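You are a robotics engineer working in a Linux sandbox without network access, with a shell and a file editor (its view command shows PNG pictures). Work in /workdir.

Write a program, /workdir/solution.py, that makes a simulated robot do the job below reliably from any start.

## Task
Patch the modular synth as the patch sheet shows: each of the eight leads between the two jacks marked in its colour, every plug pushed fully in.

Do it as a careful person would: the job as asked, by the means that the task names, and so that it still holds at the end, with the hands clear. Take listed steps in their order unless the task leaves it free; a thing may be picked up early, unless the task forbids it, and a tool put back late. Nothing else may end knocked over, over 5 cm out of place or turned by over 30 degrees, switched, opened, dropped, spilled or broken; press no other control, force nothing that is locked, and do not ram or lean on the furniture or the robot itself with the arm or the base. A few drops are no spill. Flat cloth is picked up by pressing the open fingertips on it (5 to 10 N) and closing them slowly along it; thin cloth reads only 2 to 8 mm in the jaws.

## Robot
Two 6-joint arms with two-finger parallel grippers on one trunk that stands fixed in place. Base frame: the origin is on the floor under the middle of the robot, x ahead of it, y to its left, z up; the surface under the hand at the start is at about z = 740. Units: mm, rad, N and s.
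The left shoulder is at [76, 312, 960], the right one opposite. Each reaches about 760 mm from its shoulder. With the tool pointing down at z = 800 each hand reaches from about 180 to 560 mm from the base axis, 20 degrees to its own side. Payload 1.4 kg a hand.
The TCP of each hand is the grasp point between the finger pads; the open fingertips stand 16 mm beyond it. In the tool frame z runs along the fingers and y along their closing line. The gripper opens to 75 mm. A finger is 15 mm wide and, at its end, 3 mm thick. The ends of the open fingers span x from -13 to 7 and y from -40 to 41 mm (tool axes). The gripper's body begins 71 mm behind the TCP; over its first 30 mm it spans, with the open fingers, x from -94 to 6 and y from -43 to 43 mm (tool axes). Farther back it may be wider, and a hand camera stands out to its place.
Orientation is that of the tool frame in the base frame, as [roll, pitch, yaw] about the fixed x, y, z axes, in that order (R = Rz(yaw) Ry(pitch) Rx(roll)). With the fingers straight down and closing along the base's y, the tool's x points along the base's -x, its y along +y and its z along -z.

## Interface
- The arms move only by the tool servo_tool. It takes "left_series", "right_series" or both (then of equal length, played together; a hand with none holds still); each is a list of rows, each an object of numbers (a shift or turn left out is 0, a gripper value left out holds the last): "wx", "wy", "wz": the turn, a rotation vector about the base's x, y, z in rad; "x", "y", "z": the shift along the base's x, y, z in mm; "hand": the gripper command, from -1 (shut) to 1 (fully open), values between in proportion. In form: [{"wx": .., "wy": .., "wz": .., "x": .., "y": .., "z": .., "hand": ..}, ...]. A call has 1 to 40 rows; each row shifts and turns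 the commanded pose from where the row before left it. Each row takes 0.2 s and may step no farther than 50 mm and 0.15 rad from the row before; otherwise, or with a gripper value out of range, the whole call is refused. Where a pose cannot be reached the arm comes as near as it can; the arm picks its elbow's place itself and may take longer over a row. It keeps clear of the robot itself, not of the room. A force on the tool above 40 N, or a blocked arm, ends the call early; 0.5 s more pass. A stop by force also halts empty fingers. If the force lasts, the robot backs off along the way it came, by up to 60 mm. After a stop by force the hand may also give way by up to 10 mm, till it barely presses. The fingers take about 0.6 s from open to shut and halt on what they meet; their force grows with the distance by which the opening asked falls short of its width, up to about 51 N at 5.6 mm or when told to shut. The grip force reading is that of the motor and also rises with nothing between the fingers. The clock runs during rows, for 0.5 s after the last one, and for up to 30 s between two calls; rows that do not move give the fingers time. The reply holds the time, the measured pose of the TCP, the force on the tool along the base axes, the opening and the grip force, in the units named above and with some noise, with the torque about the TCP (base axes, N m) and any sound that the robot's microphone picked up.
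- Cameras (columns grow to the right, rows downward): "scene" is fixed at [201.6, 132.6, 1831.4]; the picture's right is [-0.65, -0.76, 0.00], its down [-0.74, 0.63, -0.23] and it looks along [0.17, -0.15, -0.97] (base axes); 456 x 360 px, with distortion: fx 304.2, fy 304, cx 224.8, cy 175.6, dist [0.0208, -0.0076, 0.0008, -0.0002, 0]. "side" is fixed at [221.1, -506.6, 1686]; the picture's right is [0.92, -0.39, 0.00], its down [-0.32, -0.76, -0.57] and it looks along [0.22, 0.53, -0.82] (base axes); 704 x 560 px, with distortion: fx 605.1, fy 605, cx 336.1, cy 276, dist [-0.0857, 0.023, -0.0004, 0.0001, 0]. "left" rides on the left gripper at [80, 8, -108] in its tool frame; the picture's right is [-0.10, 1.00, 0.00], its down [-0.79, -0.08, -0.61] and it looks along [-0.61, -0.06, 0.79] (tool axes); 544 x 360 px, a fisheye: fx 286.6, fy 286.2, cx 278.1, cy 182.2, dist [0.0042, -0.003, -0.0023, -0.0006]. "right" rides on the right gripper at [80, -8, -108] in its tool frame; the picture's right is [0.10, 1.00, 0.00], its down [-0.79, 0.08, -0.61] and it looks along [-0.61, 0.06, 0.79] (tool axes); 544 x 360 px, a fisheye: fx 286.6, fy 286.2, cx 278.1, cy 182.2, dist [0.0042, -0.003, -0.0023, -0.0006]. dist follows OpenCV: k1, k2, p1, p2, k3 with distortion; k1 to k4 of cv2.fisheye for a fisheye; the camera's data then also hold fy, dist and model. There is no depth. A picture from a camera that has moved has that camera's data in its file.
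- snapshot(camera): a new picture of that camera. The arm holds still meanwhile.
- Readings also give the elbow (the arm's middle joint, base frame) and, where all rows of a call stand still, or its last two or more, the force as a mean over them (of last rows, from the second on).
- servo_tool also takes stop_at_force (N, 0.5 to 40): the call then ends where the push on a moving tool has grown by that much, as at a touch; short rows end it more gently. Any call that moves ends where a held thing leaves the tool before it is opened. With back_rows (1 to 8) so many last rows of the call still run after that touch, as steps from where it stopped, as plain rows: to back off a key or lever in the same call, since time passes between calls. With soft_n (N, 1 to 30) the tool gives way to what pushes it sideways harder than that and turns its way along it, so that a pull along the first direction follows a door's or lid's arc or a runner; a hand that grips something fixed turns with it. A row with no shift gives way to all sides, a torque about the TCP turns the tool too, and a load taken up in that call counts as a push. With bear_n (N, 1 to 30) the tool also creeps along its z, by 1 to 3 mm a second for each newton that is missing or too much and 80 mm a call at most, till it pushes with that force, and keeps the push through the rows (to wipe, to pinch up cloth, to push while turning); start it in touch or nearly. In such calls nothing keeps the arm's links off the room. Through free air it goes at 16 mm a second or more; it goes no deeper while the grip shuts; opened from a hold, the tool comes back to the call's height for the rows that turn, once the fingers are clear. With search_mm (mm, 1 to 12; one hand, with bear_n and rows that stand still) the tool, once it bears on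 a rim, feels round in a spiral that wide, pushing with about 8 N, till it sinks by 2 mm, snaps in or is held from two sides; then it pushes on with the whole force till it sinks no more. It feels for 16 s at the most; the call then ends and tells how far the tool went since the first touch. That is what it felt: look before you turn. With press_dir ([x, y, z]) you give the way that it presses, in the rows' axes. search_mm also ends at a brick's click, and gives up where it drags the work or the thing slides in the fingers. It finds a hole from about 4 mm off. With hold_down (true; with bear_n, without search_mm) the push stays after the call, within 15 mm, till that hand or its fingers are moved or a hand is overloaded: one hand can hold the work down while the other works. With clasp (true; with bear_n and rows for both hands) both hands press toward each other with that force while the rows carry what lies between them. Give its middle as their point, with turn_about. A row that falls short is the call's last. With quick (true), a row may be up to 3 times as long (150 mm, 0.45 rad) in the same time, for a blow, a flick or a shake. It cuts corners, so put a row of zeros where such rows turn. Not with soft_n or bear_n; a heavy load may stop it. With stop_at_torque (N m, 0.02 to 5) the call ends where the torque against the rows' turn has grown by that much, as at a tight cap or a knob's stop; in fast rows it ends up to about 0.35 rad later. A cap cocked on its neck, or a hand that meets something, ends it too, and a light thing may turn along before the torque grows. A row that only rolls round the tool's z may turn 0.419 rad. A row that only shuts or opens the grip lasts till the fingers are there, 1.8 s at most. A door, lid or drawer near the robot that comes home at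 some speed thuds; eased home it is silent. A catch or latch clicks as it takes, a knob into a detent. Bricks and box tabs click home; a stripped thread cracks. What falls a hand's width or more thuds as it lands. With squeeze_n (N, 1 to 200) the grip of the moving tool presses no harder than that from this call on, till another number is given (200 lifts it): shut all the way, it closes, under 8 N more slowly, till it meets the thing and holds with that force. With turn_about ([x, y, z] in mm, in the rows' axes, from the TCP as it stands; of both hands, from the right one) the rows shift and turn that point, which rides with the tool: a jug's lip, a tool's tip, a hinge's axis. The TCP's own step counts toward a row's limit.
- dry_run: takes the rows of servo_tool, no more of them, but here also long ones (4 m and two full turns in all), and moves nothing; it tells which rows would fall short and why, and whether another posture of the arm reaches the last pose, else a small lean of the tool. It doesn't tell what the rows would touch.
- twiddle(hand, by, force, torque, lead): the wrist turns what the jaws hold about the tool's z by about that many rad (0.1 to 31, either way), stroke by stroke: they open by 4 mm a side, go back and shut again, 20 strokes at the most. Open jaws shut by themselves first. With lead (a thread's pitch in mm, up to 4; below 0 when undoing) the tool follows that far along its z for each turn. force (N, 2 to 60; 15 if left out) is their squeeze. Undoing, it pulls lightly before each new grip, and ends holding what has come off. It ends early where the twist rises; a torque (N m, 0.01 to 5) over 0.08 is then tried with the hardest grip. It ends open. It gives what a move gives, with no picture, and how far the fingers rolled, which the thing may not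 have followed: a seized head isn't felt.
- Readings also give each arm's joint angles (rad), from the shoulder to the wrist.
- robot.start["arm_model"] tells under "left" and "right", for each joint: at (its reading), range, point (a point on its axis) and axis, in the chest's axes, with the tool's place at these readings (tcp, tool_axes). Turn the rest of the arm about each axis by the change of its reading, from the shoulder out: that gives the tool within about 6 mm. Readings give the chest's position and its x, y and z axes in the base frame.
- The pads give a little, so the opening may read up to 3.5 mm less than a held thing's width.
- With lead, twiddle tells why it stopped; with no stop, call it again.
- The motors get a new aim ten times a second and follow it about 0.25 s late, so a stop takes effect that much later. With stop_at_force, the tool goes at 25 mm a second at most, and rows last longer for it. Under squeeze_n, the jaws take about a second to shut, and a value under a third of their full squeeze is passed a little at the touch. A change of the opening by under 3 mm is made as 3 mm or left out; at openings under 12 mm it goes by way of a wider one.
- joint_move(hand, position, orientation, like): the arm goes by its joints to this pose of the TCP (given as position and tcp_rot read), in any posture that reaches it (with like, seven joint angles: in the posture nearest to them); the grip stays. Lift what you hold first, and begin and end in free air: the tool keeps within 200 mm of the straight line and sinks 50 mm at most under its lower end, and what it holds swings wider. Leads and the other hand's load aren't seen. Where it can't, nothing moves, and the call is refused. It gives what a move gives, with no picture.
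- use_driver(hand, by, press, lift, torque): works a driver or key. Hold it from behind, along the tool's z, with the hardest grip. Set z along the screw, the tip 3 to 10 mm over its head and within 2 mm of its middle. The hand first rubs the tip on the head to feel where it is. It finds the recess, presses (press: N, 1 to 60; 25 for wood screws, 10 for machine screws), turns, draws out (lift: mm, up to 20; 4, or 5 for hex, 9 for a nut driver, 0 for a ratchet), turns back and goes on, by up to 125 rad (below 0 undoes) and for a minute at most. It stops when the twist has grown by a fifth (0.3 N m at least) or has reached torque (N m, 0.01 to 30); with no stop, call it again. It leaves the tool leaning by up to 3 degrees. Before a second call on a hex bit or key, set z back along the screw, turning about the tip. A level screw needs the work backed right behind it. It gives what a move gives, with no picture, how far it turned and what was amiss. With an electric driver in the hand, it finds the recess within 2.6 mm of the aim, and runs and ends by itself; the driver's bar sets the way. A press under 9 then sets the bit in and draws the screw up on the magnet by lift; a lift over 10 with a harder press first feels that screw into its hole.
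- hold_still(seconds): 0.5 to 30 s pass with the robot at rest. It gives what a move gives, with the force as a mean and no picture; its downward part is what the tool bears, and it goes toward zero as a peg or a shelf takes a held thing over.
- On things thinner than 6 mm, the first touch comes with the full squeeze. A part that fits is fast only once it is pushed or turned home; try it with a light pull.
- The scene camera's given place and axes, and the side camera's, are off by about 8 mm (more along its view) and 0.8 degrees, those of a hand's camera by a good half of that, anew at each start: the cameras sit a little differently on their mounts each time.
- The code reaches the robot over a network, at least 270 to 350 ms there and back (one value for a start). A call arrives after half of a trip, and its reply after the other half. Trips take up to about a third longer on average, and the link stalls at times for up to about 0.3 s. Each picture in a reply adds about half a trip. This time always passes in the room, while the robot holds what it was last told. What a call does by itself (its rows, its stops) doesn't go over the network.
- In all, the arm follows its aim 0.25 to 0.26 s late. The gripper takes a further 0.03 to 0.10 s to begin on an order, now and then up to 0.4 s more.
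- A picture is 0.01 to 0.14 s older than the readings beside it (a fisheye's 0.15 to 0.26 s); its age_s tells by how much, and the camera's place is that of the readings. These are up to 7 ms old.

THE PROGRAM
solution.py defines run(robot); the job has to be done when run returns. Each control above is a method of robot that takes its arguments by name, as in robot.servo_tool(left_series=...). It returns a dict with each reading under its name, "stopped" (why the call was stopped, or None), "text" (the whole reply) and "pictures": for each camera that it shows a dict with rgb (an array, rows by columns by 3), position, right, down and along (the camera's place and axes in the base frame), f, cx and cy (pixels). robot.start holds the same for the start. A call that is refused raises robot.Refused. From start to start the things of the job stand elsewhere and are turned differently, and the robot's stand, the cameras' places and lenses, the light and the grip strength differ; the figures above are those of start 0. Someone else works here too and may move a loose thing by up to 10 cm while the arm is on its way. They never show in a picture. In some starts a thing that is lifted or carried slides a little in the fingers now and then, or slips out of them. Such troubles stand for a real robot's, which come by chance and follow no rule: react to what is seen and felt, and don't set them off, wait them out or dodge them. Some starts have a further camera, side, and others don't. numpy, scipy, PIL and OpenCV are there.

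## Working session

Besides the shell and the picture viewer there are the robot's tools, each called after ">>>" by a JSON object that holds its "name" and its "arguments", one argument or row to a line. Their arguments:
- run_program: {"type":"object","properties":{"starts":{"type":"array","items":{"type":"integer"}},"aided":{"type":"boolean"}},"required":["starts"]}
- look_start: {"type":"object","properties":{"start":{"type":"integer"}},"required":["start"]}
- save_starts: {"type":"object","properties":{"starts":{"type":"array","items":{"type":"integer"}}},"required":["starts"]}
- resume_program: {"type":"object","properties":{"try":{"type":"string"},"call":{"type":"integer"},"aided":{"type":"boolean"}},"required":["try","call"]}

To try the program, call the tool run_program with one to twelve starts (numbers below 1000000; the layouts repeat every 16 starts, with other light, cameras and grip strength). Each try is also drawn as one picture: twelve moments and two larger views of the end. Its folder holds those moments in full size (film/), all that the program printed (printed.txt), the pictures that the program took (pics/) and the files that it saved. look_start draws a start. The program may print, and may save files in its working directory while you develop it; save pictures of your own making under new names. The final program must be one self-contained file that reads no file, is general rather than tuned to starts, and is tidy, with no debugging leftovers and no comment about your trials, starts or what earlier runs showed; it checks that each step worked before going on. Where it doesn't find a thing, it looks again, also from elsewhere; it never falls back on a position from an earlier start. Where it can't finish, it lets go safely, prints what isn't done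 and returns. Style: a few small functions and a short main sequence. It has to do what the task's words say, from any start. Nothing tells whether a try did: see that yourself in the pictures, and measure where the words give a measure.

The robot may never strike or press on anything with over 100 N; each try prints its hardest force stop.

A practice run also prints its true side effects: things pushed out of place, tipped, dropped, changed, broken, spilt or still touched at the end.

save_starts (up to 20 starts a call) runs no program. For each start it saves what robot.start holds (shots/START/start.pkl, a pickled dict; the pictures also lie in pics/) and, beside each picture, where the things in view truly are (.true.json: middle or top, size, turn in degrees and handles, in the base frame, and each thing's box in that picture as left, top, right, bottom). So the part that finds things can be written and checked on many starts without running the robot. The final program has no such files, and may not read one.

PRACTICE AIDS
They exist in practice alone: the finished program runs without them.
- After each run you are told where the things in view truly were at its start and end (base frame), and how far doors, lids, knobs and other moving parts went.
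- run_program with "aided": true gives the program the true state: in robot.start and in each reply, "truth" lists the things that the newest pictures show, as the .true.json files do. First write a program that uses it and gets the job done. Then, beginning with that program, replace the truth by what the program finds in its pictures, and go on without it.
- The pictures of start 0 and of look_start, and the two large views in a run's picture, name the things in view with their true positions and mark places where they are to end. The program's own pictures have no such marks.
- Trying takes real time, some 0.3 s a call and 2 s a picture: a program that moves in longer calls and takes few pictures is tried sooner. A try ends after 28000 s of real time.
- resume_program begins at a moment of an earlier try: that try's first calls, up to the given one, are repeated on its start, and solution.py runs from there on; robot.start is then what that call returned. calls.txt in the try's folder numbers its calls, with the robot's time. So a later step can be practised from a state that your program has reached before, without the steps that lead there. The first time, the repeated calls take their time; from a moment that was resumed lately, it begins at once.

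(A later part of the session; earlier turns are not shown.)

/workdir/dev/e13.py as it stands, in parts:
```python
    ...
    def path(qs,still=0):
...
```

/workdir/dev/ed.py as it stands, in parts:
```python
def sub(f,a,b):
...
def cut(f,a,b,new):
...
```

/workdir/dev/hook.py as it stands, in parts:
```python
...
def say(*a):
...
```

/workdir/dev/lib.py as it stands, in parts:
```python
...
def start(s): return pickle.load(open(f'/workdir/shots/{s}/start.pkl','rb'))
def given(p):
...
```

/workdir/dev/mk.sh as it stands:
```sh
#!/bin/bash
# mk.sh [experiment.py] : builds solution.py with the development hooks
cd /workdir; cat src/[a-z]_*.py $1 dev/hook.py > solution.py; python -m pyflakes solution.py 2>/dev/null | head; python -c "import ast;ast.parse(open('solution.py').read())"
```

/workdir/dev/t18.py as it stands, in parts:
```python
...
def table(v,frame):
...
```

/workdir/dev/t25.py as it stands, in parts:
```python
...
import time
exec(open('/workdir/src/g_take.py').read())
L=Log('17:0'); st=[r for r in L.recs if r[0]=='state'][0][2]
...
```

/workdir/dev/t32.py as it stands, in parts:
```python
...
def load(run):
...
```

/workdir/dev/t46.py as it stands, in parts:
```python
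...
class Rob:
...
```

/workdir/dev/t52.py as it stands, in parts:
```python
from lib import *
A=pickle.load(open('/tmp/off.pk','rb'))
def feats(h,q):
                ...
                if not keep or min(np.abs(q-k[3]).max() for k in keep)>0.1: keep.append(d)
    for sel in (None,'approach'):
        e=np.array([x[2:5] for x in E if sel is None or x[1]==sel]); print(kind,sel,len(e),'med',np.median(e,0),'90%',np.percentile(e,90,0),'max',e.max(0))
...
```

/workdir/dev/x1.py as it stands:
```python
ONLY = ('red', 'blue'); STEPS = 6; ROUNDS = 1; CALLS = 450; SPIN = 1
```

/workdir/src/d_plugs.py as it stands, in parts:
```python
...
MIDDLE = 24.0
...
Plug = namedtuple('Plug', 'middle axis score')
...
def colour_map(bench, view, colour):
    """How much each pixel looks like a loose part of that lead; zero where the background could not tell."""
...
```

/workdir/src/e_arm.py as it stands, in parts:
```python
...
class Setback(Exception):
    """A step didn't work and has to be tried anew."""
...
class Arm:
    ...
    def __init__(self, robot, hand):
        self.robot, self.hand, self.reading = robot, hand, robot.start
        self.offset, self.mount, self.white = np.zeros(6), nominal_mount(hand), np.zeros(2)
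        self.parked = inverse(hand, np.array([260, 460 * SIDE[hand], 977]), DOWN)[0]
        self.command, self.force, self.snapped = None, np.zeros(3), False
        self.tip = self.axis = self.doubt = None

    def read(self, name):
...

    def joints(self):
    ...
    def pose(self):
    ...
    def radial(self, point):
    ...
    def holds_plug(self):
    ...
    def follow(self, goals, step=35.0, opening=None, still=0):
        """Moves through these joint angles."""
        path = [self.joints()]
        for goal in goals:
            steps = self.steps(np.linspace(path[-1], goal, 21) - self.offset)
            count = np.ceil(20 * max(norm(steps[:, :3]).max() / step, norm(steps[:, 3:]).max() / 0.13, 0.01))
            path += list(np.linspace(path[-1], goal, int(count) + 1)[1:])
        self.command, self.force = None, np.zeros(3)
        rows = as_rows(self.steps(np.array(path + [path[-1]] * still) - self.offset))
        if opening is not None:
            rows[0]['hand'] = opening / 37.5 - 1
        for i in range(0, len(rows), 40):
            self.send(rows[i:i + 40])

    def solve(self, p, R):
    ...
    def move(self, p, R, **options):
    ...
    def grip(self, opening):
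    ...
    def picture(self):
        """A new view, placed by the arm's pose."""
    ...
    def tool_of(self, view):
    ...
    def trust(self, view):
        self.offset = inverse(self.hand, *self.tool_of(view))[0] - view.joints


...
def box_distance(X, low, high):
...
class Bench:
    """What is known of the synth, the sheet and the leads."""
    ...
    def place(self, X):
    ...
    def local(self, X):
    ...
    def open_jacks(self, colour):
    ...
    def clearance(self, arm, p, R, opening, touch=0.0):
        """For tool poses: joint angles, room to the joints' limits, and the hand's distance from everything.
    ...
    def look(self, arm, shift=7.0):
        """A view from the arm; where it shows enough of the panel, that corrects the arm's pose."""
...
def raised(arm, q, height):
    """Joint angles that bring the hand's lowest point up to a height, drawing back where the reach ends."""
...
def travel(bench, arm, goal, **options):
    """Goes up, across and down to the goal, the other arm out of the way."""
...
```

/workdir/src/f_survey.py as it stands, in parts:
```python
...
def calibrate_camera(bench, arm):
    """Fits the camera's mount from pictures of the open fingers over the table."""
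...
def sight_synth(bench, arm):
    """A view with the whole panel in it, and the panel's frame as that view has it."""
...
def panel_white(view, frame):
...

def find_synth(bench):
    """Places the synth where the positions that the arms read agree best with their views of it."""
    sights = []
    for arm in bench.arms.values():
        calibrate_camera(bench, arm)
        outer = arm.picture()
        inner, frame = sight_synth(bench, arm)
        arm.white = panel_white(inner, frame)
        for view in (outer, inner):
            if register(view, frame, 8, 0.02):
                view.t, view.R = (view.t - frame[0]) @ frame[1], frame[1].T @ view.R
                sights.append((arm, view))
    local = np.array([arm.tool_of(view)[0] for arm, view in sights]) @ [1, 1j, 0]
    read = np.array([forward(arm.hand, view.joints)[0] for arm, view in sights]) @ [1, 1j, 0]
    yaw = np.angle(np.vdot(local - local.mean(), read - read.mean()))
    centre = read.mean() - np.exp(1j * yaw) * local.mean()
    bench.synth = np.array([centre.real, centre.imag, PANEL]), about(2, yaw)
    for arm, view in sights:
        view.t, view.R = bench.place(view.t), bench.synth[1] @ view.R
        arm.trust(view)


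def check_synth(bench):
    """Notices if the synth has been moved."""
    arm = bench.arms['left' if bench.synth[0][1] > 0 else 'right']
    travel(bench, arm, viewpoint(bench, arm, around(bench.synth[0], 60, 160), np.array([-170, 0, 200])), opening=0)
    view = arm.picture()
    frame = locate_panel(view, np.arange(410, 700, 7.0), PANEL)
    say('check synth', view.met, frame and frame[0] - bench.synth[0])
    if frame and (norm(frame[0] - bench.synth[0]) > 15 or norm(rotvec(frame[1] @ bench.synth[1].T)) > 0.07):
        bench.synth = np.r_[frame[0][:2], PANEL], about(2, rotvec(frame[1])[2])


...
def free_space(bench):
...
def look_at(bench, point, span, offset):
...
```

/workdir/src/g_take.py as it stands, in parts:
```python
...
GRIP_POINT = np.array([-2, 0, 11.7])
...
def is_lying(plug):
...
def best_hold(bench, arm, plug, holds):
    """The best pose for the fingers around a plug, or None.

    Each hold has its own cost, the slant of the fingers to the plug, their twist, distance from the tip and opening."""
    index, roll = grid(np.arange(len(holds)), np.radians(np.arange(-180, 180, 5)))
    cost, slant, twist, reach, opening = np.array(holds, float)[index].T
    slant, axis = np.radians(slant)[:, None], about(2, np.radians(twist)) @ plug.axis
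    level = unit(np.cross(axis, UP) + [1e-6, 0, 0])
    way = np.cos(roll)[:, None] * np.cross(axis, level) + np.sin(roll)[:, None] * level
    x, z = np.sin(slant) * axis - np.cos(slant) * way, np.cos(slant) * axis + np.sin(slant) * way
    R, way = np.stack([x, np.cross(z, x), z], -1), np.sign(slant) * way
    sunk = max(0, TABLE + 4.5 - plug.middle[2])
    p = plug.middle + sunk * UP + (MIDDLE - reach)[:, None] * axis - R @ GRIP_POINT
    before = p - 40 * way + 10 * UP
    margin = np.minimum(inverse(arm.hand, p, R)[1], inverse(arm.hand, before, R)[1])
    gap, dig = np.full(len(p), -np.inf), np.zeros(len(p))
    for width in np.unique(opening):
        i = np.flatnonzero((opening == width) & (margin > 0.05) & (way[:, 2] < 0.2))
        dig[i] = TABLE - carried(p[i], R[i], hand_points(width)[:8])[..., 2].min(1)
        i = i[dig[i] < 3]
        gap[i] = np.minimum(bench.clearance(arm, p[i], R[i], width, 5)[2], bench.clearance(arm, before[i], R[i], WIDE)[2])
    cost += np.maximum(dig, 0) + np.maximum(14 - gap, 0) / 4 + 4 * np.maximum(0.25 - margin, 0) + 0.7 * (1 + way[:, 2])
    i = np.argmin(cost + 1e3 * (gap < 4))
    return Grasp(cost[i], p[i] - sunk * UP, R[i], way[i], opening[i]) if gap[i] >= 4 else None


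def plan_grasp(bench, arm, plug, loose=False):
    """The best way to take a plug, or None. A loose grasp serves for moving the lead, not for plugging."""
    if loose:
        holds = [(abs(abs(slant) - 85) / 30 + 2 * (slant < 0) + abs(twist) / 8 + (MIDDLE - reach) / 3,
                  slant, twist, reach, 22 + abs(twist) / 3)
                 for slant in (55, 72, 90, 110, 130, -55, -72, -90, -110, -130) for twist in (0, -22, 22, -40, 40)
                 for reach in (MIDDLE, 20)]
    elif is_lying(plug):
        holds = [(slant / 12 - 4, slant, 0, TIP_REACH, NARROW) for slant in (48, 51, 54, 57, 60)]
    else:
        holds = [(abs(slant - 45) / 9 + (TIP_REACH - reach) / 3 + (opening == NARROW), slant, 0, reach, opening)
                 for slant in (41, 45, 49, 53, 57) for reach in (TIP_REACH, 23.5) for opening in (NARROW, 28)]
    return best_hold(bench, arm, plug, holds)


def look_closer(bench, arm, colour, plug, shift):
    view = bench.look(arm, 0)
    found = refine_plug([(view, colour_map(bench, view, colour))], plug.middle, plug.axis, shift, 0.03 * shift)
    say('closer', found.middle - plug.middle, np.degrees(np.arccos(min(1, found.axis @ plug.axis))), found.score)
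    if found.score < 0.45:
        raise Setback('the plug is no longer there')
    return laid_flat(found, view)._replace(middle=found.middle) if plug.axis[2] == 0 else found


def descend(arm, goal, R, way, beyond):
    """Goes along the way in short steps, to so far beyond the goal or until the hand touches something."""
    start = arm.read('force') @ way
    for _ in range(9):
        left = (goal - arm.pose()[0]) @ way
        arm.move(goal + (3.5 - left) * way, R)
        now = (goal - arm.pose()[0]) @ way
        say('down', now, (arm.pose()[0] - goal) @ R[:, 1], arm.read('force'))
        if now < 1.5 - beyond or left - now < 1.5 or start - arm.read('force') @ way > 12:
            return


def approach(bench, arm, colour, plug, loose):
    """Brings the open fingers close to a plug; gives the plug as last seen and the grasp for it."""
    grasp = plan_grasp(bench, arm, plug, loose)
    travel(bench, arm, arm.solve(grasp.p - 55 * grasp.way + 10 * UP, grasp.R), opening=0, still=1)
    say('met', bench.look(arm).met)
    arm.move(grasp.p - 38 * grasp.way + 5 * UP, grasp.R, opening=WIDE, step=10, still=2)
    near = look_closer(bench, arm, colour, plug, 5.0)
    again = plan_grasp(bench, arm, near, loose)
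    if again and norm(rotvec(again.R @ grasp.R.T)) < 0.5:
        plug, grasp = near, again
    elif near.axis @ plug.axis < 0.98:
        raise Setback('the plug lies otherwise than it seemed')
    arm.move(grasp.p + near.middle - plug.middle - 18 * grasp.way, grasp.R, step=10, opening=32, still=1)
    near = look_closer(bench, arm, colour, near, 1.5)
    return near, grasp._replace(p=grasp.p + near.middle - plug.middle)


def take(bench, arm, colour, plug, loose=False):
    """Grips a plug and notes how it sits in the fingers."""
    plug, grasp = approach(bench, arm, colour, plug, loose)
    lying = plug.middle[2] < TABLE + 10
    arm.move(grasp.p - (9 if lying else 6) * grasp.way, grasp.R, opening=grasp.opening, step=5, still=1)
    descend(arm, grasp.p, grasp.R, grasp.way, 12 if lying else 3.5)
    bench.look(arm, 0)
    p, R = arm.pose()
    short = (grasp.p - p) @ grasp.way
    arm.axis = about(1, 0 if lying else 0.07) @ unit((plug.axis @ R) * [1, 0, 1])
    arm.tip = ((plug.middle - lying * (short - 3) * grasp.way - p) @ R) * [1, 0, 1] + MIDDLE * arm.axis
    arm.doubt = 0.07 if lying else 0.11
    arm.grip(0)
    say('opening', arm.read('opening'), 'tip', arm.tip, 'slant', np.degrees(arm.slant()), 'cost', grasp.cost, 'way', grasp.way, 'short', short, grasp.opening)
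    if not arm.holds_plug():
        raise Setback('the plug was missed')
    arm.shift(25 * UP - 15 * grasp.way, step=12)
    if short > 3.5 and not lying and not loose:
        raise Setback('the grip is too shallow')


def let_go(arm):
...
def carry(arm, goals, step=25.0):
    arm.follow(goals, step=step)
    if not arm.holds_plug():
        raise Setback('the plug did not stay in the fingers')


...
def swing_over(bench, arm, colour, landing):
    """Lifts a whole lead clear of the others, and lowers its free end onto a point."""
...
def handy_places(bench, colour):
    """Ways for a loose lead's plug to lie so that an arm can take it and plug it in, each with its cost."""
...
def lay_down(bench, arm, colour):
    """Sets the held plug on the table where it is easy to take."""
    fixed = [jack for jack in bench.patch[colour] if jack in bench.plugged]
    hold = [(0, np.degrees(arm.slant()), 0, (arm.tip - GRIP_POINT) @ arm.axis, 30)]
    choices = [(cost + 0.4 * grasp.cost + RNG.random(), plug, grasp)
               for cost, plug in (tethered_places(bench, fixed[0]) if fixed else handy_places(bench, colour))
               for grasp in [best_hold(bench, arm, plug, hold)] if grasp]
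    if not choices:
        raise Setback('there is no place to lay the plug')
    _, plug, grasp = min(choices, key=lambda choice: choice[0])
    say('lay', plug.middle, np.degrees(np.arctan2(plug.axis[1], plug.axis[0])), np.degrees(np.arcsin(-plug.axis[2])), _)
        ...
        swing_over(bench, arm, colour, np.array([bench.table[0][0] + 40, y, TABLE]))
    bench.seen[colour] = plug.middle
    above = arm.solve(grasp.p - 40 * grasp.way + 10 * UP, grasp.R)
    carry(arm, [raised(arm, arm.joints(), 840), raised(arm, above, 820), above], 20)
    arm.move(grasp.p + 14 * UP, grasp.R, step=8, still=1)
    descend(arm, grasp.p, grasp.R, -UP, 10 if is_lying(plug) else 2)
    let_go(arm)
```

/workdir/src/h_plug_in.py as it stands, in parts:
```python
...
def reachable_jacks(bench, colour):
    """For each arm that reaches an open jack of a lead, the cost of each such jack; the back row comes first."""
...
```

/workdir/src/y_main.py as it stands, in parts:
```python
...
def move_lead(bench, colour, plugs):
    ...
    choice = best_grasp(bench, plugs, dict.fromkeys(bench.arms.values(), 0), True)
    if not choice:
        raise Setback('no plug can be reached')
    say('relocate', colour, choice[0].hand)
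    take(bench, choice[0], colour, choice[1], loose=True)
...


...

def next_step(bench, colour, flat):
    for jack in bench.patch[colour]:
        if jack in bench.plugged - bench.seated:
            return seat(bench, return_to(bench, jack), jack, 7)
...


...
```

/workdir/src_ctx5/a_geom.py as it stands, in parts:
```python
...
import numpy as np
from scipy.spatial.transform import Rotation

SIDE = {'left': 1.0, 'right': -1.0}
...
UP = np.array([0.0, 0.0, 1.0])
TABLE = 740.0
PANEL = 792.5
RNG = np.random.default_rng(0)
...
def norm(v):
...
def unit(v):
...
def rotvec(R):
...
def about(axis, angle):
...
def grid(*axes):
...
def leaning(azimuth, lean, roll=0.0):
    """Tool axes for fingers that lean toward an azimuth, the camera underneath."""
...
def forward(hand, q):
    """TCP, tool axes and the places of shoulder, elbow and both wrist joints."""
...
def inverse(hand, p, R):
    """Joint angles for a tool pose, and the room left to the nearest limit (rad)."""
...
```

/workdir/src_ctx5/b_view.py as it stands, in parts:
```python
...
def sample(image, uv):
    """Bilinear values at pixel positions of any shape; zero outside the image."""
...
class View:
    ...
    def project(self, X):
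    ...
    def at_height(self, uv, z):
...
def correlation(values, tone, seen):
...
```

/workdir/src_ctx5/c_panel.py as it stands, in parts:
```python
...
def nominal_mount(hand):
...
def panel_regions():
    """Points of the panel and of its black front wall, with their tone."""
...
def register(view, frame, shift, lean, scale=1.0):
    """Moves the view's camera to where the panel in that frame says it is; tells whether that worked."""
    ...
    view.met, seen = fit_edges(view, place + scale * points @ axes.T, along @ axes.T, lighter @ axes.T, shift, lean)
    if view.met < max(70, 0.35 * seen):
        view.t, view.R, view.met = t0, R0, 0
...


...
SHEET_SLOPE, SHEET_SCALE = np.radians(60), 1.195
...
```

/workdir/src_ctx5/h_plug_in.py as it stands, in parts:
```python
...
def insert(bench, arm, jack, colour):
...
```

```bash
cd /workdir/dev && cat > t55.py <<'E'
from t46 import *
import json
def layout(s):
    T=json.load(open(f'/workdir/shots/{s}/pics/000_scene.true.json'))['things']
    b=Bench(Rob(start(s))); sy=[t for t in T if t['name'].startswith('modular') or 'synth' in t['name'] and 'lead' not in t['name']][0]
    return b,T,sy
def world(s):
    b,T,sy=layout(s); yaw=np.radians((sy['yaw']+45)%90-45); b.synth=np.r_[sy['centre'][:2],PANEL],about(2,yaw)
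    sh=[t for t in T if 'sheet' in t['name']][0]; b.sheet=np.r_[sh['centre'][:2],907],about(2,np.radians((sh.get('yaw',0)+45)%90-45))@about(1,-SHEET_SLOPE)
    b.patch=dict(red=[(0,1),(1,2)],orange=[(0,0),(1,5)],yellow=[(0,2),(1,4)],green=[(0,3),(1,6)],blue=[(0,5),(1,8)])
    P={}
    for c in b.patch:
        pl=[np.array(t['centre']) for t in T if t['name']==c+' patch plug']; le=[np.array(t['centre']) for t in T if t['name']==c+' synth lead']
        if len(pl)<2: continue
        a=unit(np.cross(pl[0]-pl[1],UP)); a*=np.sign(a@(pl[0]+pl[1]-2*le[0])); P[c]=[Plug(np.r_[p[:2],744.5],a,1) for p in pl]
    return b,P
def desc(b,arm,plug,g):
    if not g: return '-'
    a=plug.axis@g.R; return 'c%.1f sl%.0f tw%.0f ro%.0f'%(g.cost,np.degrees(np.arctan2(a[0],a[2])),np.degrees(np.arcsin(a[1])),np.degrees(np.arcsin(g.R[2,1])))
if __name__=='__main__':
  for s in range(16):
    b,P=world(s); out=[]
    for c,pl in P.items():
        J=reachable_jacks(b,c)
        if any(plan_grasp(b,a,p) for a in J for p in pl): out.append(c[0]+':T'); continue
        G=[(g.cost,desc(b,a,p,g)) for a in b.arms.values() for p in pl for g in [plan_grasp(b,a,p,True)] if g]
        out.append(c[0]+':'+(min(G)[1] if G and c in('blue','orange') else 'L' if G else 'NONE')+(' %s %d'%(pl[0].middle[:2].astype(int),np.degrees(np.arctan2(pl[0].axis[1],pl[0].axis[0]))) if c in('blue','orange') else ''))
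    print(s,b.synth[0][:2],' | '.join(out))
E
time python t55.py
```

```text
Traceback (most recent call last):
  File "/workdir/dev/t55.py", line 22, in <module>
    b,P=world(s); out=[]
        ~~~~~^^^
  File "/workdir/dev/t55.py", line 8, in world
    b,T,sy=layout(s); yaw=np.radians((sy['yaw']+45)%90-45); b.synth=np.r_[sy['centre'][:2],PANEL],about(2,yaw)
           ~~~~~~^^^
  File "/workdir/dev/t55.py", line 5, in layout
    b=Bench(Rob(start(s))); sy=[t for t in T if t['name'].startswith('modular') or 'synth' in t['name'] and 'lead' not in t['name']][0]
                               ~~~~~~~~~~~~~~~~~~~~~~~~~~~~~~~~~~~~~~~~~~~~~~~~~~~~~~~~~~~~~~~~~~~~~~~~~~~~~~~~~~~~~~~~~~~~~~~~~~~~~^^^
IndexError: list index out of range

real	0m0.296s
user	0m0.454s
sys	0m0.044s
```

```bash
cd /workdir/dev && python - <<'E'
import json,glob
for f in glob.glob('/workdir/shots/6/pics/*.true.json'):
    t=json.load(open(f)); print(f[-20:],[x for x in t['things'] if 'plug' not in x['name'] and 'lead' not in x['name']][:4])
E
grep -l "synth" *.py | head -20
```

```text
s/000_side.true.json []
/000_scene.true.json []
/000_right.true.json []
s/000_left.true.json []
hook.py
lib.py
t10.py
t11.py
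t13.py
t14.py
t25.py
t41.py
t42.py
t46.py
t47.py
t55.py
```

```bash
cd /workdir/dev && python - <<'E'
import re
s=open('t55.py').read()
a=s.index('def layout'); b=s.index('    b.patch=')
s=s[:a]+'''class Pin(View):
    def pixel(self,X):
        xy=X[...,:2]/X[...,2:]; r2=(xy**2).sum(-1,keepdims=True); d=self.picture['dist']
        return self.centre+self.focal*xy*(1+d[0]*r2+d[1]*r2**2)
def frame(s):
    p=start(s)['pictures']['scene']; v=Pin(p,*given(p)); X,tone=panel_regions(); X,tone=X[X[:,2]==0][::2],tone[X[:,2]==0][::2]
    im=cv2.GaussianBlur(v.grey,(0,0),.8); places=np.stack(grid(np.arange(480,620,4.),np.arange(-220,200,4.),[PANEL]),1); F=[]
    for yaw in np.radians(np.arange(-16,17,2)):
        A=about(2,yaw); val=sample(im,v.project(places[:,None]+X@A.T)); k=correlation(val,tone,val>0); F.append((k.max(),places[k.argmax()],A))
    return max(F,key=lambda f:f[0])
import os
FR=pickle.load(open('/tmp/fr.pk','rb')) if os.path.exists('/tmp/fr.pk') else {s:frame(s) for s in range(16)}
pickle.dump(FR,open('/tmp/fr.pk','wb'))
def world(s):
    T=json.load(open(f'/workdir/shots/{s}/pics/000_scene.true.json'))['things']
    b=Bench(Rob(start(s))); b.synth=FR[s][1:]; b.sheet=b.synth[0]+[250,0,115],about(1,-SHEET_SLOPE)
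'''+s[b:]
s=s.replace("print(s,b.synth[0][:2],","print(s,b.synth[0][:2],round(FR[s][0],2),")
open('t55.py','w').write(s)
E
time python t55.py
```

```text
0 [544.  -8.] 0.95 r:T | o:T | y:T | g:T | b:T
1 [556. -72.] 0.82 r:T | o:T | y:T | g:T | b:c1.8 sl90 tw-0 ro-5 [586 228] -112
2 [548.  20.] 0.81 r:T | o:T | y:T | g:T | b:c2.9 sl90 tw-0 ro-10 [605 286] -113
3 [524.  40.] 0.85 r:T | o:T | y:L | g:T | b:T
4 [568. -72.] 0.65 r:T | o:NONE [ 626 -144] 71 | y:T | g:T | b:c2.7 sl90 tw0 ro-10 [610 379] -88
5 [544.   4.] 0.9 r:T | o:NONE [ 686 -234] 79 | y:T | g:T | b:c4.8 sl-72 tw0 ro-0 [589 262] -32
6 [536. -56.] 0.92 r:T | o:c6.4 sl86 tw22 ro10 [ 640 -299] 53 | y:T | g:T | b:T
7 [512. -40.] 0.75 r:T | o:T | y:T | g:T | b:NONE [675 251] -105
8 [532. -56.] 0.81 r:T | o:c6.7 sl-90 tw0 ro-10 [ 636 -282] 112 | y:L | g:T | b:NONE [654 207] -54
9 [536.  -4.] 0.79 r:T | o:T | y:T | g:T | b:T
10 [548.  -4.] 0.95 r:T | o:NONE [ 687 -128] 99 | y:T | g:T | b:NONE [674 212] -123
11 [524.  32.] 0.94 r:T | o:T | y:T | g:T | b:c4.9 sl55 tw22 ro0 [647 259] -88
12 [ 520. -220.] 0.73 r:L | o:c2.6 sl90 tw0 ro10 [ 597 -440] 79 | y:T | g:T | b:NONE [659  29] -64
13 [548. 140.] 0.69 r:T | o:T | y:T | g:T | b:c4.6 sl-90 tw-0 ro10 [620 371] -102
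14 [528. -48.] 0.93 r:T | o:NONE [ 662 -339] 124 | y:T | g:T | b:T
15 [528.  40.] 0.94 r:T | o:T | y:T | g:T | b:c3.6 sl-90 tw-0 ro5 [613 307] -112
real	0m19.492s
user	0m18.577s
sys	0m1.611s
```

```bash
cd /workdir && cat dev/ed.py && python - <<'E'
import sys; sys.path.insert(0,'dev')
from ed import *
g='src/g_take.py'
sub(g,"""    p = plug.middle + sunk * UP + (MIDDLE - reach)[:, None] * axis - R @ GRIP_POINT
""","""    corner = np.clip((np.abs(slant) - 1.5) / 0.7, 0, 1) * [6, 0, 0.8]
    p = plug.middle + sunk * UP + (MIDDLE - reach)[:, None] * axis - (R @ (GRIP_POINT + corner)[..., None])[..., 0]
""")
sub(g,"""                  slant, twist, reach, 22 + abs(twist) / 3)
                 for slant in (55, 72, 90, 110, 130, -55, -72, -90, -110, -130) for twist in (0, -22, 22, -40, 40)
                 for reach in (MIDDLE, 20)]""","""                  slant, twist, reach, 22 + twist ** 2 / 130)
                 for slant in np.outer([55, 72, 90, 108, 122, 133], [1, -1]).flat
                 for twist in (0, -22, 22, -40, 40, -54, 54, -66, 66) for reach in (MIDDLE, 20)]""")
E
cd dev; time python t55.py | sed 's/r:T | //; s/| y:T | g:T//'
```

```text
def sub(f,a,b):
    f='/workdir/src/'+f; s=open(f).read(); assert s.count(a)==1,(f,a,s.count(a)); open(f,'w').write(s.replace(a,b))
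def cut(f,a,b,new):
    f='/workdir/src/'+f; s=open(f).read(); i=s.index(a); j=s.index(b,i) if b else len(s); open(f,'w').write(s[:i]+new+s[j:])
0 [544.  -8.] 0.95 o:T  | b:T
1 [556. -72.] 0.82 o:T  | b:c1.8 sl90 tw-0 ro-5 [586 228] -112
2 [548.  20.] 0.81 o:T  | b:c2.9 sl90 tw-0 ro-10 [605 286] -113
3 [524.  40.] 0.85 o:T | y:L | g:T | b:T
4 [568. -72.] 0.65 o:NONE [ 626 -144] 71  | b:c2.7 sl90 tw0 ro-10 [610 379] -88
5 [544.   4.] 0.9 o:NONE [ 686 -234] 79  | b:c4.8 sl-72 tw0 ro-0 [589 262] -32
6 [536. -56.] 0.92 o:c6.4 sl86 tw22 ro10 [ 640 -299] 53  | b:T
7 [512. -40.] 0.75 o:T  | b:NONE [675 251] -105
8 [532. -56.] 0.81 o:c6.7 sl-90 tw0 ro-10 [ 636 -282] 112 | y:L | g:T | b:NONE [654 207] -54
9 [536.  -4.] 0.79 o:T  | b:T
10 [548.  -4.] 0.95 o:NONE [ 687 -128] 99  | b:NONE [674 212] -123
11 [524.  32.] 0.94 o:T  | b:c4.9 sl55 tw22 ro0 [647 259] -88
12 [ 520. -220.] 0.73 r:L | o:c2.6 sl90 tw0 ro10 [ 597 -440] 79  | b:NONE [659  29] -64
13 [548. 140.] 0.69 o:T  | b:c4.6 sl-90 tw-0 ro10 [620 371] -102
14 [528. -48.] 0.93 o:NONE [ 662 -339] 124  | b:T
15 [528.  40.] 0.94 o:T  | b:c3.6 sl-90 tw-0 ro5 [613 307] -112Traceback (most recent call last):
  File "<stdin>", line 4, in <module>
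  File "/workdir/dev/ed.py", line 2, in sub
    f='/workdir/src/'+f; s=open(f).read(); assert s.count(a)==1,(f,a,s.count(a)); open(f,'w').write(s.replace(a,b))
                           ~~~~^^^
FileNotFoundError: [Errno 2] No such file or directory: '/workdir/src/src/g_take.py'

real	0m3.496s
user	0m3.546s
sys	0m0.124s
```

```bash
cd /workdir && python - <<'E'
import sys; sys.path.insert(0,'dev')
from ed import *
g='g_take.py'
sub(g,"""    p = plug.middle + sunk * UP + (MIDDLE - reach)[:, None] * axis - R @ GRIP_POINT
""","""    corner = np.clip((np.abs(slant) - 1.5) / 0.7, 0, 1) * [6, 0, 0.8]
    p = plug.middle + sunk * UP + (MIDDLE - reach)[:, None] * axis - (R @ (GRIP_POINT + corner)[..., None])[..., 0]
""")
sub(g,"""                  slant, twist, reach, 22 + abs(twist) / 3)
                 for slant in (55, 72, 90, 110, 130, -55, -72, -90, -110, -130) for twist in (0, -22, 22, -40, 40)
                 for reach in (MIDDLE, 20)]""","""                  slant, twist, reach, 22 + twist ** 2 / 130)
                 for slant in np.outer([55, 72, 90, 108, 122, 133], [1, -1]).flat
                 for twist in (0, -22, 22, -40, 40, -54, 54, -66, 66) for reach in (MIDDLE, 20)]""")
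E
cd dev; time python t55.py | sed 's/r:T | //; s/| y:T | g:T//'
```

```text
0 [544.  -8.] 0.95 o:T  | b:T
1 [556. -72.] 0.82 o:T  | b:c1.7 sl90 tw-0 ro-5 [586 228] -112
2 [548.  20.] 0.81 o:T  | b:c2.8 sl90 tw-0 ro-10 [605 286] -113
3 [524.  40.] 0.85 o:T | y:L | g:T | b:T
4 [568. -72.] 0.65 o:NONE [ 626 -144] 71  | b:c2.6 sl90 tw0 ro-10 [610 379] -88
5 [544.   4.] 0.9 o:NONE [ 686 -234] 79  | b:c4.8 sl-72 tw0 ro-0 [589 262] -32
6 [536. -56.] 0.92 o:c6.0 sl86 tw22 ro10 [ 640 -299] 53  | b:T
7 [512. -40.] 0.75 o:T  | b:c8.5 sl133 tw-54 ro0 [675 251] -105
8 [532. -56.] 0.81 o:c6.6 sl-90 tw0 ro-10 [ 636 -282] 112 | y:L | g:T | b:c6.7 sl68 tw-22 ro-10 [654 207] -54
9 [536.  -4.] 0.79 o:T  | b:T
10 [548.  -4.] 0.95 o:NONE [ 687 -128] 99  | b:c10.1 sl133 tw-54 ro0 [674 212] -123
11 [524.  32.] 0.94 o:T  | b:c4.9 sl55 tw22 ro0 [647 259] -88
12 [ 520. -220.] 0.73 r:L | o:c2.5 sl90 tw0 ro10 [ 597 -440] 79  | b:NONE [659  29] -64
13 [548. 140.] 0.69 o:T  | b:c4.5 sl-90 tw-0 ro10 [620 371] -102
14 [528. -48.] 0.93 o:c5.1 sl122 tw22 ro0 [ 662 -339] 124  | b:T
15 [528.  40.] 0.94 o:T  | b:c3.5 sl-90 tw-0 ro5 [613 307] -112
real	0m4.413s
user	0m4.319s
sys	0m0.288s
```

```bash
cd /workdir/dev && cat > t56.py <<'E'
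from t55 import *
for s,c,h in ((4,'orange','right'),(5,'orange','right'),(10,'orange','right'),(12,'blue','left'),(7,'blue','left')):
    b,P=world(s); arm=b.arms[h]; pl=min(P[c],key=lambda p:norm(p.middle[:2]-[60,300*SIDE[h]]))
    print(s,pl.middle,b.local(pl.middle).round(),'d %.0f'%norm(pl.middle[:2]-[60,300*SIDE[h]]),'rad %.0f'%np.degrees(arm.radial(pl.middle)),'head %.0f'%np.degrees(np.arctan2(pl.axis[1],pl.axis[0])),'yaw %.0f'%np.degrees(rotvec(b.synth[1])[2]))
    for az in (0,20,-20,40,-40):
      o=[]
      for lean,roll in ((43,0),(43,15),(43,-15),(35,0)):
        R=leaning(arm.radial(pl.middle)+np.radians(az),np.radians(lean),np.radians(roll)); p=pl.middle-R@[4,0,12.5]
        q,m,g=b.clearance(arm,p,R,40,5); o.append('m%.2f g%.0f'%(m,g))
      print('  ',az,o)
E
python t56.py
```

```text
4 [ 626.  -144.   744.5] [ 60. -70. -48.] d 587 rad 15 head 71 yaw -2
   0 ['m0.86 g-27', 'm0.85 g-26', 'm0.85 g-31', 'm0.54 g-24']
   20 ['m0.78 g-29', 'm0.55 g-25', 'm0.97 g-35', 'm0.48 g-26']
   -20 ['m0.78 g-22', 'm0.97 g-30', 'm0.55 g-30', 'm0.48 g-19']
   40 ['m0.53 g-30', 'm0.10 g-27', 'm0.92 g-37', 'm0.29 g-29']
   -40 ['m0.53 g-29', 'm0.92 g-31', 'm0.10 g-24', 'm0.29 g-26']
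5 [ 686.  -234.   744.5] [ 134. -243.  -48.] d 629 rad 6 head 80 yaw 2
   0 ['m0.44 g13', 'm0.43 g10', 'm0.43 g10', 'm0.12 g12']
   20 ['m0.36 g17', 'm0.14 g10', 'm0.55 g10', 'm0.06 g19']
   -20 ['m0.36 g-3', 'm0.55 g7', 'm0.14 g-12', 'm0.06 g4']
   40 ['m0.11 g17', 'm-0.31 g10', 'm0.49 g10', 'm-0.13 g25']
   -40 ['m0.11 g-30', 'm0.49 g-30', 'm-0.31 g-29', 'm-0.13 g-17']
10 [ 687.  -128.   744.5] [ 139. -124.  -48.] d 650 rad 15 head 100 yaw 0
   0 ['m0.23 g-37', 'm0.22 g-30', 'm0.22 g-42', 'm-0.09 g-17']
   20 ['m0.15 g-7', 'm-0.07 g1', 'm0.34 g-15', 'm-0.15 g3']
   -20 ['m0.15 g-37', 'm0.34 g-35', 'm-0.07 g-44', 'm-0.15 g-17']
   40 ['m-0.10 g1', 'm-0.51 g-2', 'm0.29 g-8', 'm-0.34 g0']
   -40 ['m-0.10 g-37', 'm0.29 g-44', 'm-0.51 g-42', 'm-0.34 g-17']
12 [659.   29.  744.5] [121. 258. -48.] d 657 rad -24 head -65 yaw -4
   0 ['m0.16 g17', 'm0.15 g10', 'm0.15 g10', 'm-0.16 g22']
   20 ['m0.08 g17', 'm-0.14 g10', 'm0.27 g10', 'm-0.22 g16']
   -20 ['m0.08 g17', 'm0.27 g10', 'm-0.14 g10', 'm-0.22 g29']
   40 ['m-0.17 g2', 'm-0.58 g-6', 'm0.21 g10', 'm-0.41 g12']
   -40 ['m-0.17 g17', 'm0.21 g10', 'm-0.58 g10', 'm-0.41 g32']
7 [675.  251.  744.5] [163. 291. -48.] d 617 rad -5 head -106 yaw 0
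   0 ['m0.57 g17', 'm0.55 g10', 'm0.55 g10', 'm0.25 g35']
   20 ['m0.48 g17', 'm0.26 g10', 'm0.68 g10', 'm0.18 g36']
   -20 ['m0.48 g17', 'm0.68 g10', 'm0.26 g10', 'm0.18 g36']
   40 ['m0.23 g-2', 'm-0.19 g-9', 'm0.62 g7', 'm-0.01 g12']
   -40 ['m0.23 g17', 'm0.62 g10', 'm-0.19 g10', 'm-0.01 g36']
```

```bash
cd /workdir/dev && cat > t57.py <<'E'
from lib import *
from scipy.optimize import least_squares
import time
A=pickle.load(open('/tmp/off.pk','rb'))
def fit(S,dz):
    def misses(x):
        out=[x[4:]/0.035,x[2:3]/dz]
        for h,e in zip(SIDE,x[4:].reshape(2,6)):
            q,p,R=map(np.array,zip(*S[h])); p1,R1,_=forward(h,q+e); D=about(2,x[3])
            out+=[(p@D.T+x[:3]-p1).ravel()/1.5,rotvec(D@R@np.swapaxes(R1,1,2)).ravel()/.008]
        return np.concatenate(out)
    return least_squares(misses,np.zeros(16),loss='soft_l1',x_scale='jac').x
for r in A:
  for dz in (.01,3):
    o=[]
    for N in (36,200,2000):
        S={h:[] for h in SIDE}
        for h in SIDE:
            for d in A[r][h]:
                if d[0]<=N and d[1]!='press' and d[2]>120 and all(np.abs(d[3]-k[0]).max()>.1 for k in S[h]): S[h].append((d[3],*forward(h,d[3]+d[4])[:2]))
        t=time.time(); x=fit(S,dz); E=[]
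        for h,e in zip(SIDE,x[4:].reshape(2,6)):
            for d in A[r][h]:
                if d[1] in('approach','look_at','hover') and d[2]>120: E.append(forward(h,d[3]+d[4])[0]@about(2,x[3]).T+x[:3]-forward(h,d[3]+e)[0])
        E=np.array(E); c=np.array([540,0,0]); o.append('n%d sh %s y%.1f e90 %.1f z %.1f'%(len(S['left'])+len(S['right']),(about(2,x[3])@c+x[:3]-c).round(),np.degrees(x[3]),np.percentile(norm(E),90),np.percentile(abs(E[:,2]),90)))
    print(r,' | '.join(o),'%.2f'%(time.time()-t))
E
python t57.py
```

```text
22:1 n6 sh [-9. 17.  0.] y1.9 e90 6.3 z 3.4 | n21 sh [-8. 20. -0.] y2.2 e90 4.5 z 3.5 | n36 sh [-7. 19. -0.] y2.2 e90 3.9 z 2.7 0.05
22:1 n6 sh [-9. 17.  0.] y1.9 e90 6.3 z 3.4 | n21 sh [-8. 20. -2.] y2.2 e90 4.4 z 3.2 | n36 sh [-7. 19. -3.] y2.2 e90 3.8 z 2.6 0.05
22:2 n8 sh [ 7. -7.  0.] y-1.0 e90 7.9 z 2.2 | n20 sh [ 8. -8. -0.] y-1.0 e90 3.6 z 2.3 | n33 sh [  8. -10.  -0.] y-1.1 e90 3.7 z 1.8 0.05
22:2 n8 sh [ 6. -7.  1.] y-1.0 e90 8.5 z 2.2 | n20 sh [ 8. -8. -5.] y-1.0 e90 3.1 z 2.0 | n33 sh [  8. -10.  -6.] y-1.1 e90 3.5 z 2.1 0.05
22:4 n8 sh [  2. -22.   0.] y-2.6 e90 9.5 z 2.2 | n22 sh [  3. -21.  -0.] y-2.4 e90 4.2 z 3.0 | n39 sh [  4. -24.  -0.] y-2.6 e90 5.0 z 2.9 0.06
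22:4 n8 sh [  1. -22.   1.] y-2.6 e90 10.2 z 2.2 | n22 sh [  4. -21.  -5.] y-2.4 e90 4.8 z 2.7 | n39 sh [  5. -23.  -7.] y-2.5 e90 4.9 z 2.1 0.06
22:5 n9 sh [-1.  2.  0.] y0.5 e90 4.8 z 1.6 | n25 sh [-0.  2. -0.] y0.4 e90 3.8 z 1.2 | n34 sh [-0.  3. -0.] y0.5 e90 3.3 z 1.1 0.04
22:5 n9 sh [-1.  2.  0.] y0.5 e90 4.9 z 1.6 | n25 sh [-0.  2. -2.] y0.5 e90 3.2 z 1.5 | n34 sh [ 0.  3. -3.] y0.6 e90 3.2 z 1.3 0.04
22:6 n9 sh [ 1. -1.  0.] y-0.5 e90 5.5 z 2.8 | n22 sh [ 1. -2. -0.] y-0.5 e90 4.2 z 2.6 | n29 sh [ 1. -3. -0.] y-0.6 e90 4.2 z 2.6 0.05
22:6 n9 sh [ 1. -1.  1.] y-0.5 e90 5.6 z 2.6 | n22 sh [ 2. -2. -3.] y-0.5 e90 4.1 z 2.4 | n29 sh [ 2. -3. -3.] y-0.6 e90 4.2 z 2.5 0.04
22:7 n8 sh [-6.  4.  0.] y0.8 e90 6.2 z 2.3 | n22 sh [-6.  6. -0.] y1.0 e90 5.4 z 2.3 | n29 sh [-7.  6. -0.] y1.1 e90 4.9 z 2.1 0.04
22:7 n8 sh [-6.  4.  1.] y0.8 e90 6.4 z 2.4 | n22 sh [-6.  6. -2.] y1.1 e90 5.6 z 2.4 | n29 sh [-6.  6. -2.] y1.1 e90 5.2 z 2.3 0.04
21:0 n5 sh [5. 4. 0.] y0.6 e90 9.7 z 5.0 | n20 sh [ 4.  5. -0.] y0.3 e90 2.8 z 2.0 | n60 sh [ 6.  7. -0.] y0.6 e90 2.6 z 1.9 0.06
21:0 n5 sh [5. 3. 1.] y0.6 e90 10.0 z 4.8 | n20 sh [ 4.  5. -4.] y0.3 e90 2.5 z 1.9 | n60 sh [ 7.  7. -7.] y0.6 e90 2.6 z 1.8 0.06
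21:1 n5 sh [-9. 16.  0.] y2.1 e90 7.5 z 4.2 | n16 sh [-10.  19.  -0.] y2.1 e90 2.8 z 2.0 | n56 sh [-8. 20. -0.] y2.3 e90 2.6 z 1.4 0.07
21:1 n5 sh [-9. 16.  1.] y2.1 e90 7.7 z 4.1 | n16 sh [-10.  19.  -1.] y2.1 e90 2.8 z 2.1 | n56 sh [-8. 20. -4.] y2.3 e90 2.3 z 1.8 0.08
21:2 n5 sh [ 8. -8.  0.] y-1.1 e90 9.0 z 5.3 | n18 sh [ 7. -9. -0.] y-1.2 e90 2.7 z 1.4 | n55 sh [  8. -10.  -0.] y-1.0 e90 3.5 z 1.8 0.06
21:2 n5 sh [ 8. -8.  1.] y-1.2 e90 9.1 z 5.1 | n18 sh [ 8. -9. -4.] y-1.2 e90 3.0 z 1.8 | n55 sh [ 8. -9. -5.] y-1.0 e90 3.1 z 2.2 0.06
21:3 n4 sh [-4. -4.  0.] y-0.8 e90 10.4 z 6.3 | n15 sh [ -3. -11.  -0.] y-1.1 e90 2.7 z 2.0 | n49 sh [-2. -9. -0.] y-0.9 e90 2.5 z 1.7 0.05
21:3 n4 sh [-4. -4.  0.] y-0.8 e90 10.6 z 6.2 | n15 sh [ -3. -11.  -5.] y-1.0 e90 2.7 z 2.5 | n49 sh [-2. -9. -5.] y-0.8 e90 2.4 z 1.9 0.05
```

```bash
cd /workdir && rm -rf src_ctx6 && cp -r src src_ctx6 && python - <<'E'
import sys; sys.path.insert(0,'dev')
from ed import *
sub('a_geom.py',"from scipy.spatial.transform","from scipy.optimize import least_squares\nfrom scipy.spatial.transform")
sub('c_panel.py',"if view.met < max(70, 0.35 * seen):","if view.met < max(70, 0.35 * seen, min(7 * norm(view.t - t0), 120)):")
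e='e_arm.py'
sub(e,"""        self.offset, self.mount, self.white = np.zeros(6), nominal_mount(hand), np.zeros(2)
""","""        self.offset, self.usual_offset, self.sights = np.zeros(6), np.zeros(6), []
        self.mount, self.white = nominal_mount(hand), np.zeros(2)
""")
sub(e,"""        path = [self.joints()]
""","""        self.offset = self.offset + (self.usual_offset - self.offset) * min(1, norm(goals[-1] - self.joints()) ** 2)
        path = [self.joints()]
""")
sub(e,"""        self.offset = inverse(self.hand, *self.tool_of(view))[0] - view.joints
""","""        p, R = self.tool_of(view)
        self.offset = inverse(self.hand, p, R)[0] - view.joints
        if view.met > 120 and self.command is None and all(norm(view.joints - s[0]) > 0.15 for s in self.sights):
            self.sights.append((view.joints, p, R))
""")
f='f_survey.py'
cut(f,"def find_synth(bench):","def check_synth",'''def levelled(frame):
    return np.r_[frame[0][:2], PANEL], about(2, rotvec(frame[1])[2])


def calibrate_arms(bench):
    """Corrects the synth's place and the joints' readings, so that they agree best with all views of the panel."""
    def misses(x):
        D, parts = about(2, x[2]), [x[3:] / 0.035]
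        for arm, offset in zip(bench.arms.values(), x[3:].reshape(2, 6)):
            q, seen_p, seen_R = map(np.array, zip(*arm.sights))
            p, R, _ = forward(arm.hand, q + offset)
            parts += [(seen_p @ D.T + [*x[:2], 0] - p) / 1.5, rotvec(D @ seen_R @ R.transpose(0, 2, 1)) / 0.008]
        return np.concatenate(parts, axis=None)

    x = least_squares(misses, np.zeros(15), loss='soft_l1', x_scale='jac').x
    D, shift = about(2, x[2]), np.r_[x[:2], 0]
    say('calibrate', D @ bench.synth[0] + shift - bench.synth[0], np.degrees(x[2]), np.degrees(x[3:]).round(1), [len(a.sights) for a in bench.arms.values()])
    bench.synth = D @ bench.synth[0] + shift, D @ bench.synth[1]
    for arm, offset in zip(bench.arms.values(), x[3:].reshape(2, 6)):
        arm.sights = [(q, D @ p + shift, D @ R) for q, p, R in arm.sights]
        arm.offset = arm.usual_offset = offset


def find_synth(bench):
    for arm in bench.arms.values():
        calibrate_camera(bench, arm)
        outer = arm.picture()
        inner, frame = sight_synth(bench, arm)
        arm.white, bench.synth = panel_white(inner, frame), bench.synth or levelled(frame)
        for view in (outer, inner):
            if register(view, frame, 8, 0.02):
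                view.t, view.R = bench.place((view.t - frame[0]) @ frame[1]), bench.synth[1] @ frame[1].T @ view.R
                arm.trust(view)
        if not arm.sights:
            raise Setback('the synth was not seen clearly')
    calibrate_arms(bench)


''')
sub(f,"""    if frame and (norm(frame[0] - bench.synth[0]) > 15 or norm(rotvec(frame[1] @ bench.synth[1].T)) > 0.07):
        bench.synth = np.r_[frame[0][:2], PANEL], about(2, rotvec(frame[1])[2])
""","""    if frame and (norm(frame[0] - bench.synth[0]) > 9 or norm(rotvec(frame[1] @ bench.synth[1].T)) > 0.04):
        bench.synth = levelled(frame)
""")
g='g_take.py'
sub(g,"np.clip((np.abs(slant) - 1.5) / 0.7, 0, 1)","np.clip((slant % np.pi - 1.5) / 0.7, 0, 1)")
cut(g,"        holds = [(abs(abs(slant) - 85)","    elif is_lying","""        holds = [(abs(slant - 85) / 30 + flip / 90 + abs(twist) / 8 + (MIDDLE - reach) / 3,
                  slant - flip, twist, reach, 22 + abs(twist) / 3)
                 for slant in (55, 72, 90, 108, 122, 133) for flip in (0, 180) for twist in (0, -22, 22, -40, 40)
                 for reach in (MIDDLE, 20)]
""")
cut(g,"def descend(","def approach",'''def descend(arm, goal, R, way, beyond):
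    """Goes along the way in short steps, to so far beyond the goal or until the hand is held up."""
    start, stalls = arm.read('force') @ way, 0
    for _ in range(10):
        left = (goal - arm.pose()[0]) @ way
        arm.move(goal + (3.5 - left) * way, R)
        now = (goal - arm.pose()[0]) @ way
        stalls = stalls + 1 if left - now < 1.5 else 0
        say('down', now, (arm.pose()[0] - goal) @ R[:, 1], arm.read('force'), arm.read('moment') @ R[:, 1])
        if now < 1.5 - beyond or stalls > np.clip(now // 2.5, 0, 2) or start - arm.read('force') @ way > 11:
            return


''')
sub(g,"""    bench.look(arm, 0)
    p, R = arm.pose()
""","""    if lying and arm.read('moment') @ grasp.R[:, 1] < -0.7:
        steeper = grasp.R @ about(1, -0.1)
        say('steeper')
        descend(arm, grasp.p + (grasp.R - steeper) @ GRIP_POINT, steeper, grasp.way, 12)
    bench.look(arm, 0)
    p, R = arm.pose()
""")
sub(g,"if short > 3.5 and not lying","if short > 4.5 and not lying")
sub(g,"""    arm.follow(goals, step=step)
    if not arm.holds_plug():
        raise Setback('the plug did not stay in the fingers')
""","""    arm.follow(goals, step=step)
    if arm.read('opening') < arm.width - 1.5:
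        raise Setback('the lead did not stay in the fingers')
""")
sub(g,"""    arm.doubt = 0.07 if lying else 0.11
""","""    arm.doubt, arm.width = 0.07 if lying else 0.11, 8.5
""")
sub(e,"self.tip = self.axis = self.doubt = None","self.tip = self.axis = self.doubt = self.width = None")
cut(g,"    bench.seen[colour] = plug.middle\n    above",None,'''    bench.seen[colour] = plug.middle
    set_down(arm, grasp, 10 if is_lying(plug) else 2)


def set_down(arm, grasp, beyond):
    above = arm.solve(grasp.p - 40 * grasp.way + 10 * UP, grasp.R)
    carry(arm, [raised(arm, arm.joints(), 840), raised(arm, above, 820), above], 20)
    arm.move(grasp.p + 14 * UP, grasp.R, step=8, still=1)
    descend(arm, grasp.p, grasp.R, -UP, beyond)
    let_go(arm)


def cord_parts(bench, colour):
    """Short straight parts of a loose lead's cord, away from its plugs; each is given like a plug."""
    view = look_at(bench, bench.seen[colour], 150, np.array([-110, 0, 280]))
    X = view.at_height(np.argwhere(colour_map(bench, view, colour) > 0.15)[:, ::-1], TABLE + 2)
    X = X[free_space(bench)(X) & (np.abs(norm(X - bench.seen[colour]) - 145) < 65)]
    for point in RNG.permutation(X)[:120]:
        near = X[norm(X - point) < 10]
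        spread, axes = np.linalg.svd(near - near.mean(0), full_matrices=False)[1:]
        if len(near) > 15 and spread[0] > 2.5 * spread[1]:
            yield Plug(near.mean(0) + 2.5 * UP, axes[0], 1)


def take_cord(bench, colour):
    """Grips a loose lead near the middle of its cord; gives the arm."""
    holds = [(abs(slant - 108) / 30 + abs(twist) / 10, slant - flip, twist, MIDDLE, 28)
             for slant in (90, 108, 122, 133) for flip in (0, 180) for twist in (0, -20, 20)]
    arm = bench.arms['left' if bench.seen[colour][1] > 0 else 'right']
    choices = [(grasp.cost - norm(part.middle - bench.seen[colour]) / 25, grasp)
               for part in cord_parts(bench, colour) for grasp in [best_hold(bench, arm, part, holds)] if grasp]
    if not choices:
        raise Setback('no part of the lead can be reached')
    grasp = min(choices, key=lambda choice: choice[0])[1]
    say('cord', len(choices), grasp.cost, grasp.p, grasp.R[:, 2], grasp.R[:, 1])
    travel(bench, arm, arm.solve(grasp.p + 45 * UP, grasp.R), opening=grasp.opening, still=1)
    say('met', bench.look(arm).met)
    arm.move(grasp.p + 9 * UP, grasp.R, step=10, still=1)
    descend(arm, grasp.p, grasp.R, -UP, 12)
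    bench.look(arm, 0)
    arm.grip(0)
    arm.axis, arm.width = UP, max(arm.read('opening'), 2)
    say('cord opening', arm.read('opening'))
    carry(arm, [raised(arm, arm.joints(), TABLE + 40)], 12)
    return arm


def fetch_by_cord(bench, colour):
    """Lifts a lead whose plugs are out of reach by its cord, and lays it down where they are easy to take."""
    arm = take_cord(bench, colour)
    holds = [(0, slant, 0, MIDDLE, 30) for slant in (108, -72)]
    bends = [(cost, plug, Plug(plug.middle - 170 * plug.axis, np.cross(plug.axis, UP), 1))
             for cost, plug in handy_places(bench, colour) if is_lying(plug)]
    low, high = bench.table[0] - [20, 90, 99], bench.table[1] + 90
    choices = [(cost + 0.4 * grasp.cost + RNG.random(), plug, grasp) for cost, plug, bend in bends
               for grasp in [best_hold(bench, arm, bend, holds)] if grasp and box_distance(bend.middle, low, high) < 0]
    if not choices:
        raise Setback('there is no place to lay the lead')
    _, plug, grasp = min(choices, key=lambda choice: choice[0])
    say('lay', plug.middle, np.degrees(np.arctan2(plug.axis[1], plug.axis[0])), _)
    swing_over(bench, arm, colour, plug.middle)
    set_down(arm, grasp, 0)
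''')
y='y_main.py'
sub(y,"""    if not choice:
        raise Setback('no plug can be reached')
""","""    if len(bench.open_jacks(colour)) == 2 and (not choice or CORD):
        return fetch_by_cord(bench, colour)
    if not choice:
        raise Setback('no plug can be reached')
""")
sub(y,"""def next_step(bench, colour, flat):
""","""def next_step(bench, colour, flat):
    calibrate_arms(bench)
""")
E
cd dev; time python t55.py | sed 's/r:T | //; s/| y:T | g:T//'
```

```text
0 [544.  -8.] 0.95 o:T  | b:T
1 [556. -72.] 0.82 o:T  | b:c1.7 sl90 tw-0 ro-5 [586 228] -112
2 [548.  20.] 0.81 o:T  | b:c2.8 sl90 tw-0 ro-10 [605 286] -113
3 [524.  40.] 0.85 o:T | y:L | g:T | b:T
4 [568. -72.] 0.65 o:NONE [ 626 -144] 71  | b:c2.6 sl90 tw0 ro-10 [610 379] -88
5 [544.   4.] 0.9 o:c9.0 sl-47 tw40 ro-0 [ 686 -234] 79  | b:c3.7 sl-58 tw-0 ro-0 [589 262] -32
6 [536. -56.] 0.92 o:c3.7 sl-47 tw0 ro-0 [ 640 -299] 53  | b:T
7 [512. -40.] 0.75 o:T  | b:c10.6 sl118 tw-40 ro-5 [675 251] -105
8 [532. -56.] 0.81 o:c6.6 sl-90 tw0 ro-10 [ 636 -282] 112 | y:L | g:T | b:c3.7 sl-47 tw-0 ro-0 [654 207] -54
9 [536.  -4.] 0.79 o:T  | b:T
10 [548.  -4.] 0.95 o:NONE [ 687 -128] 99  | b:NONE [674 212] -123
11 [524.  32.] 0.94 o:T  | b:c4.9 sl55 tw22 ro0 [647 259] -88
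12 [ 520. -220.] 0.73 r:L | o:c2.5 sl90 tw0 ro10 [ 597 -440] 79  | b:c7.2 sl-47 tw-0 ro10 [659  29] -64
13 [548. 140.] 0.69 o:T  | b:c4.5 sl-90 tw-0 ro10 [620 371] -102
14 [528. -48.] 0.93 o:c5.1 sl122 tw22 ro0 [ 662 -339] 124  | b:T
15 [528.  40.] 0.94 o:T  | b:c3.5 sl-90 tw-0 ro5 [613 307] -112
real	0m4.383s
user	0m4.263s
sys	0m0.240s
```

```bash
cd /workdir && echo "ONLY = ('orange', 'blue'); STEPS = 4; ROUNDS = 1; CALLS = 420; SPIN = 1; CORD = True" > dev/x1.py && echo "ONLY = COLOURS; STEPS = 8; ROUNDS = 2; CALLS = 1900; SPIN = 1; CORD = False" > dev/x0.py && dev/mk.sh dev/x1.py
```

```text
(no output)
```

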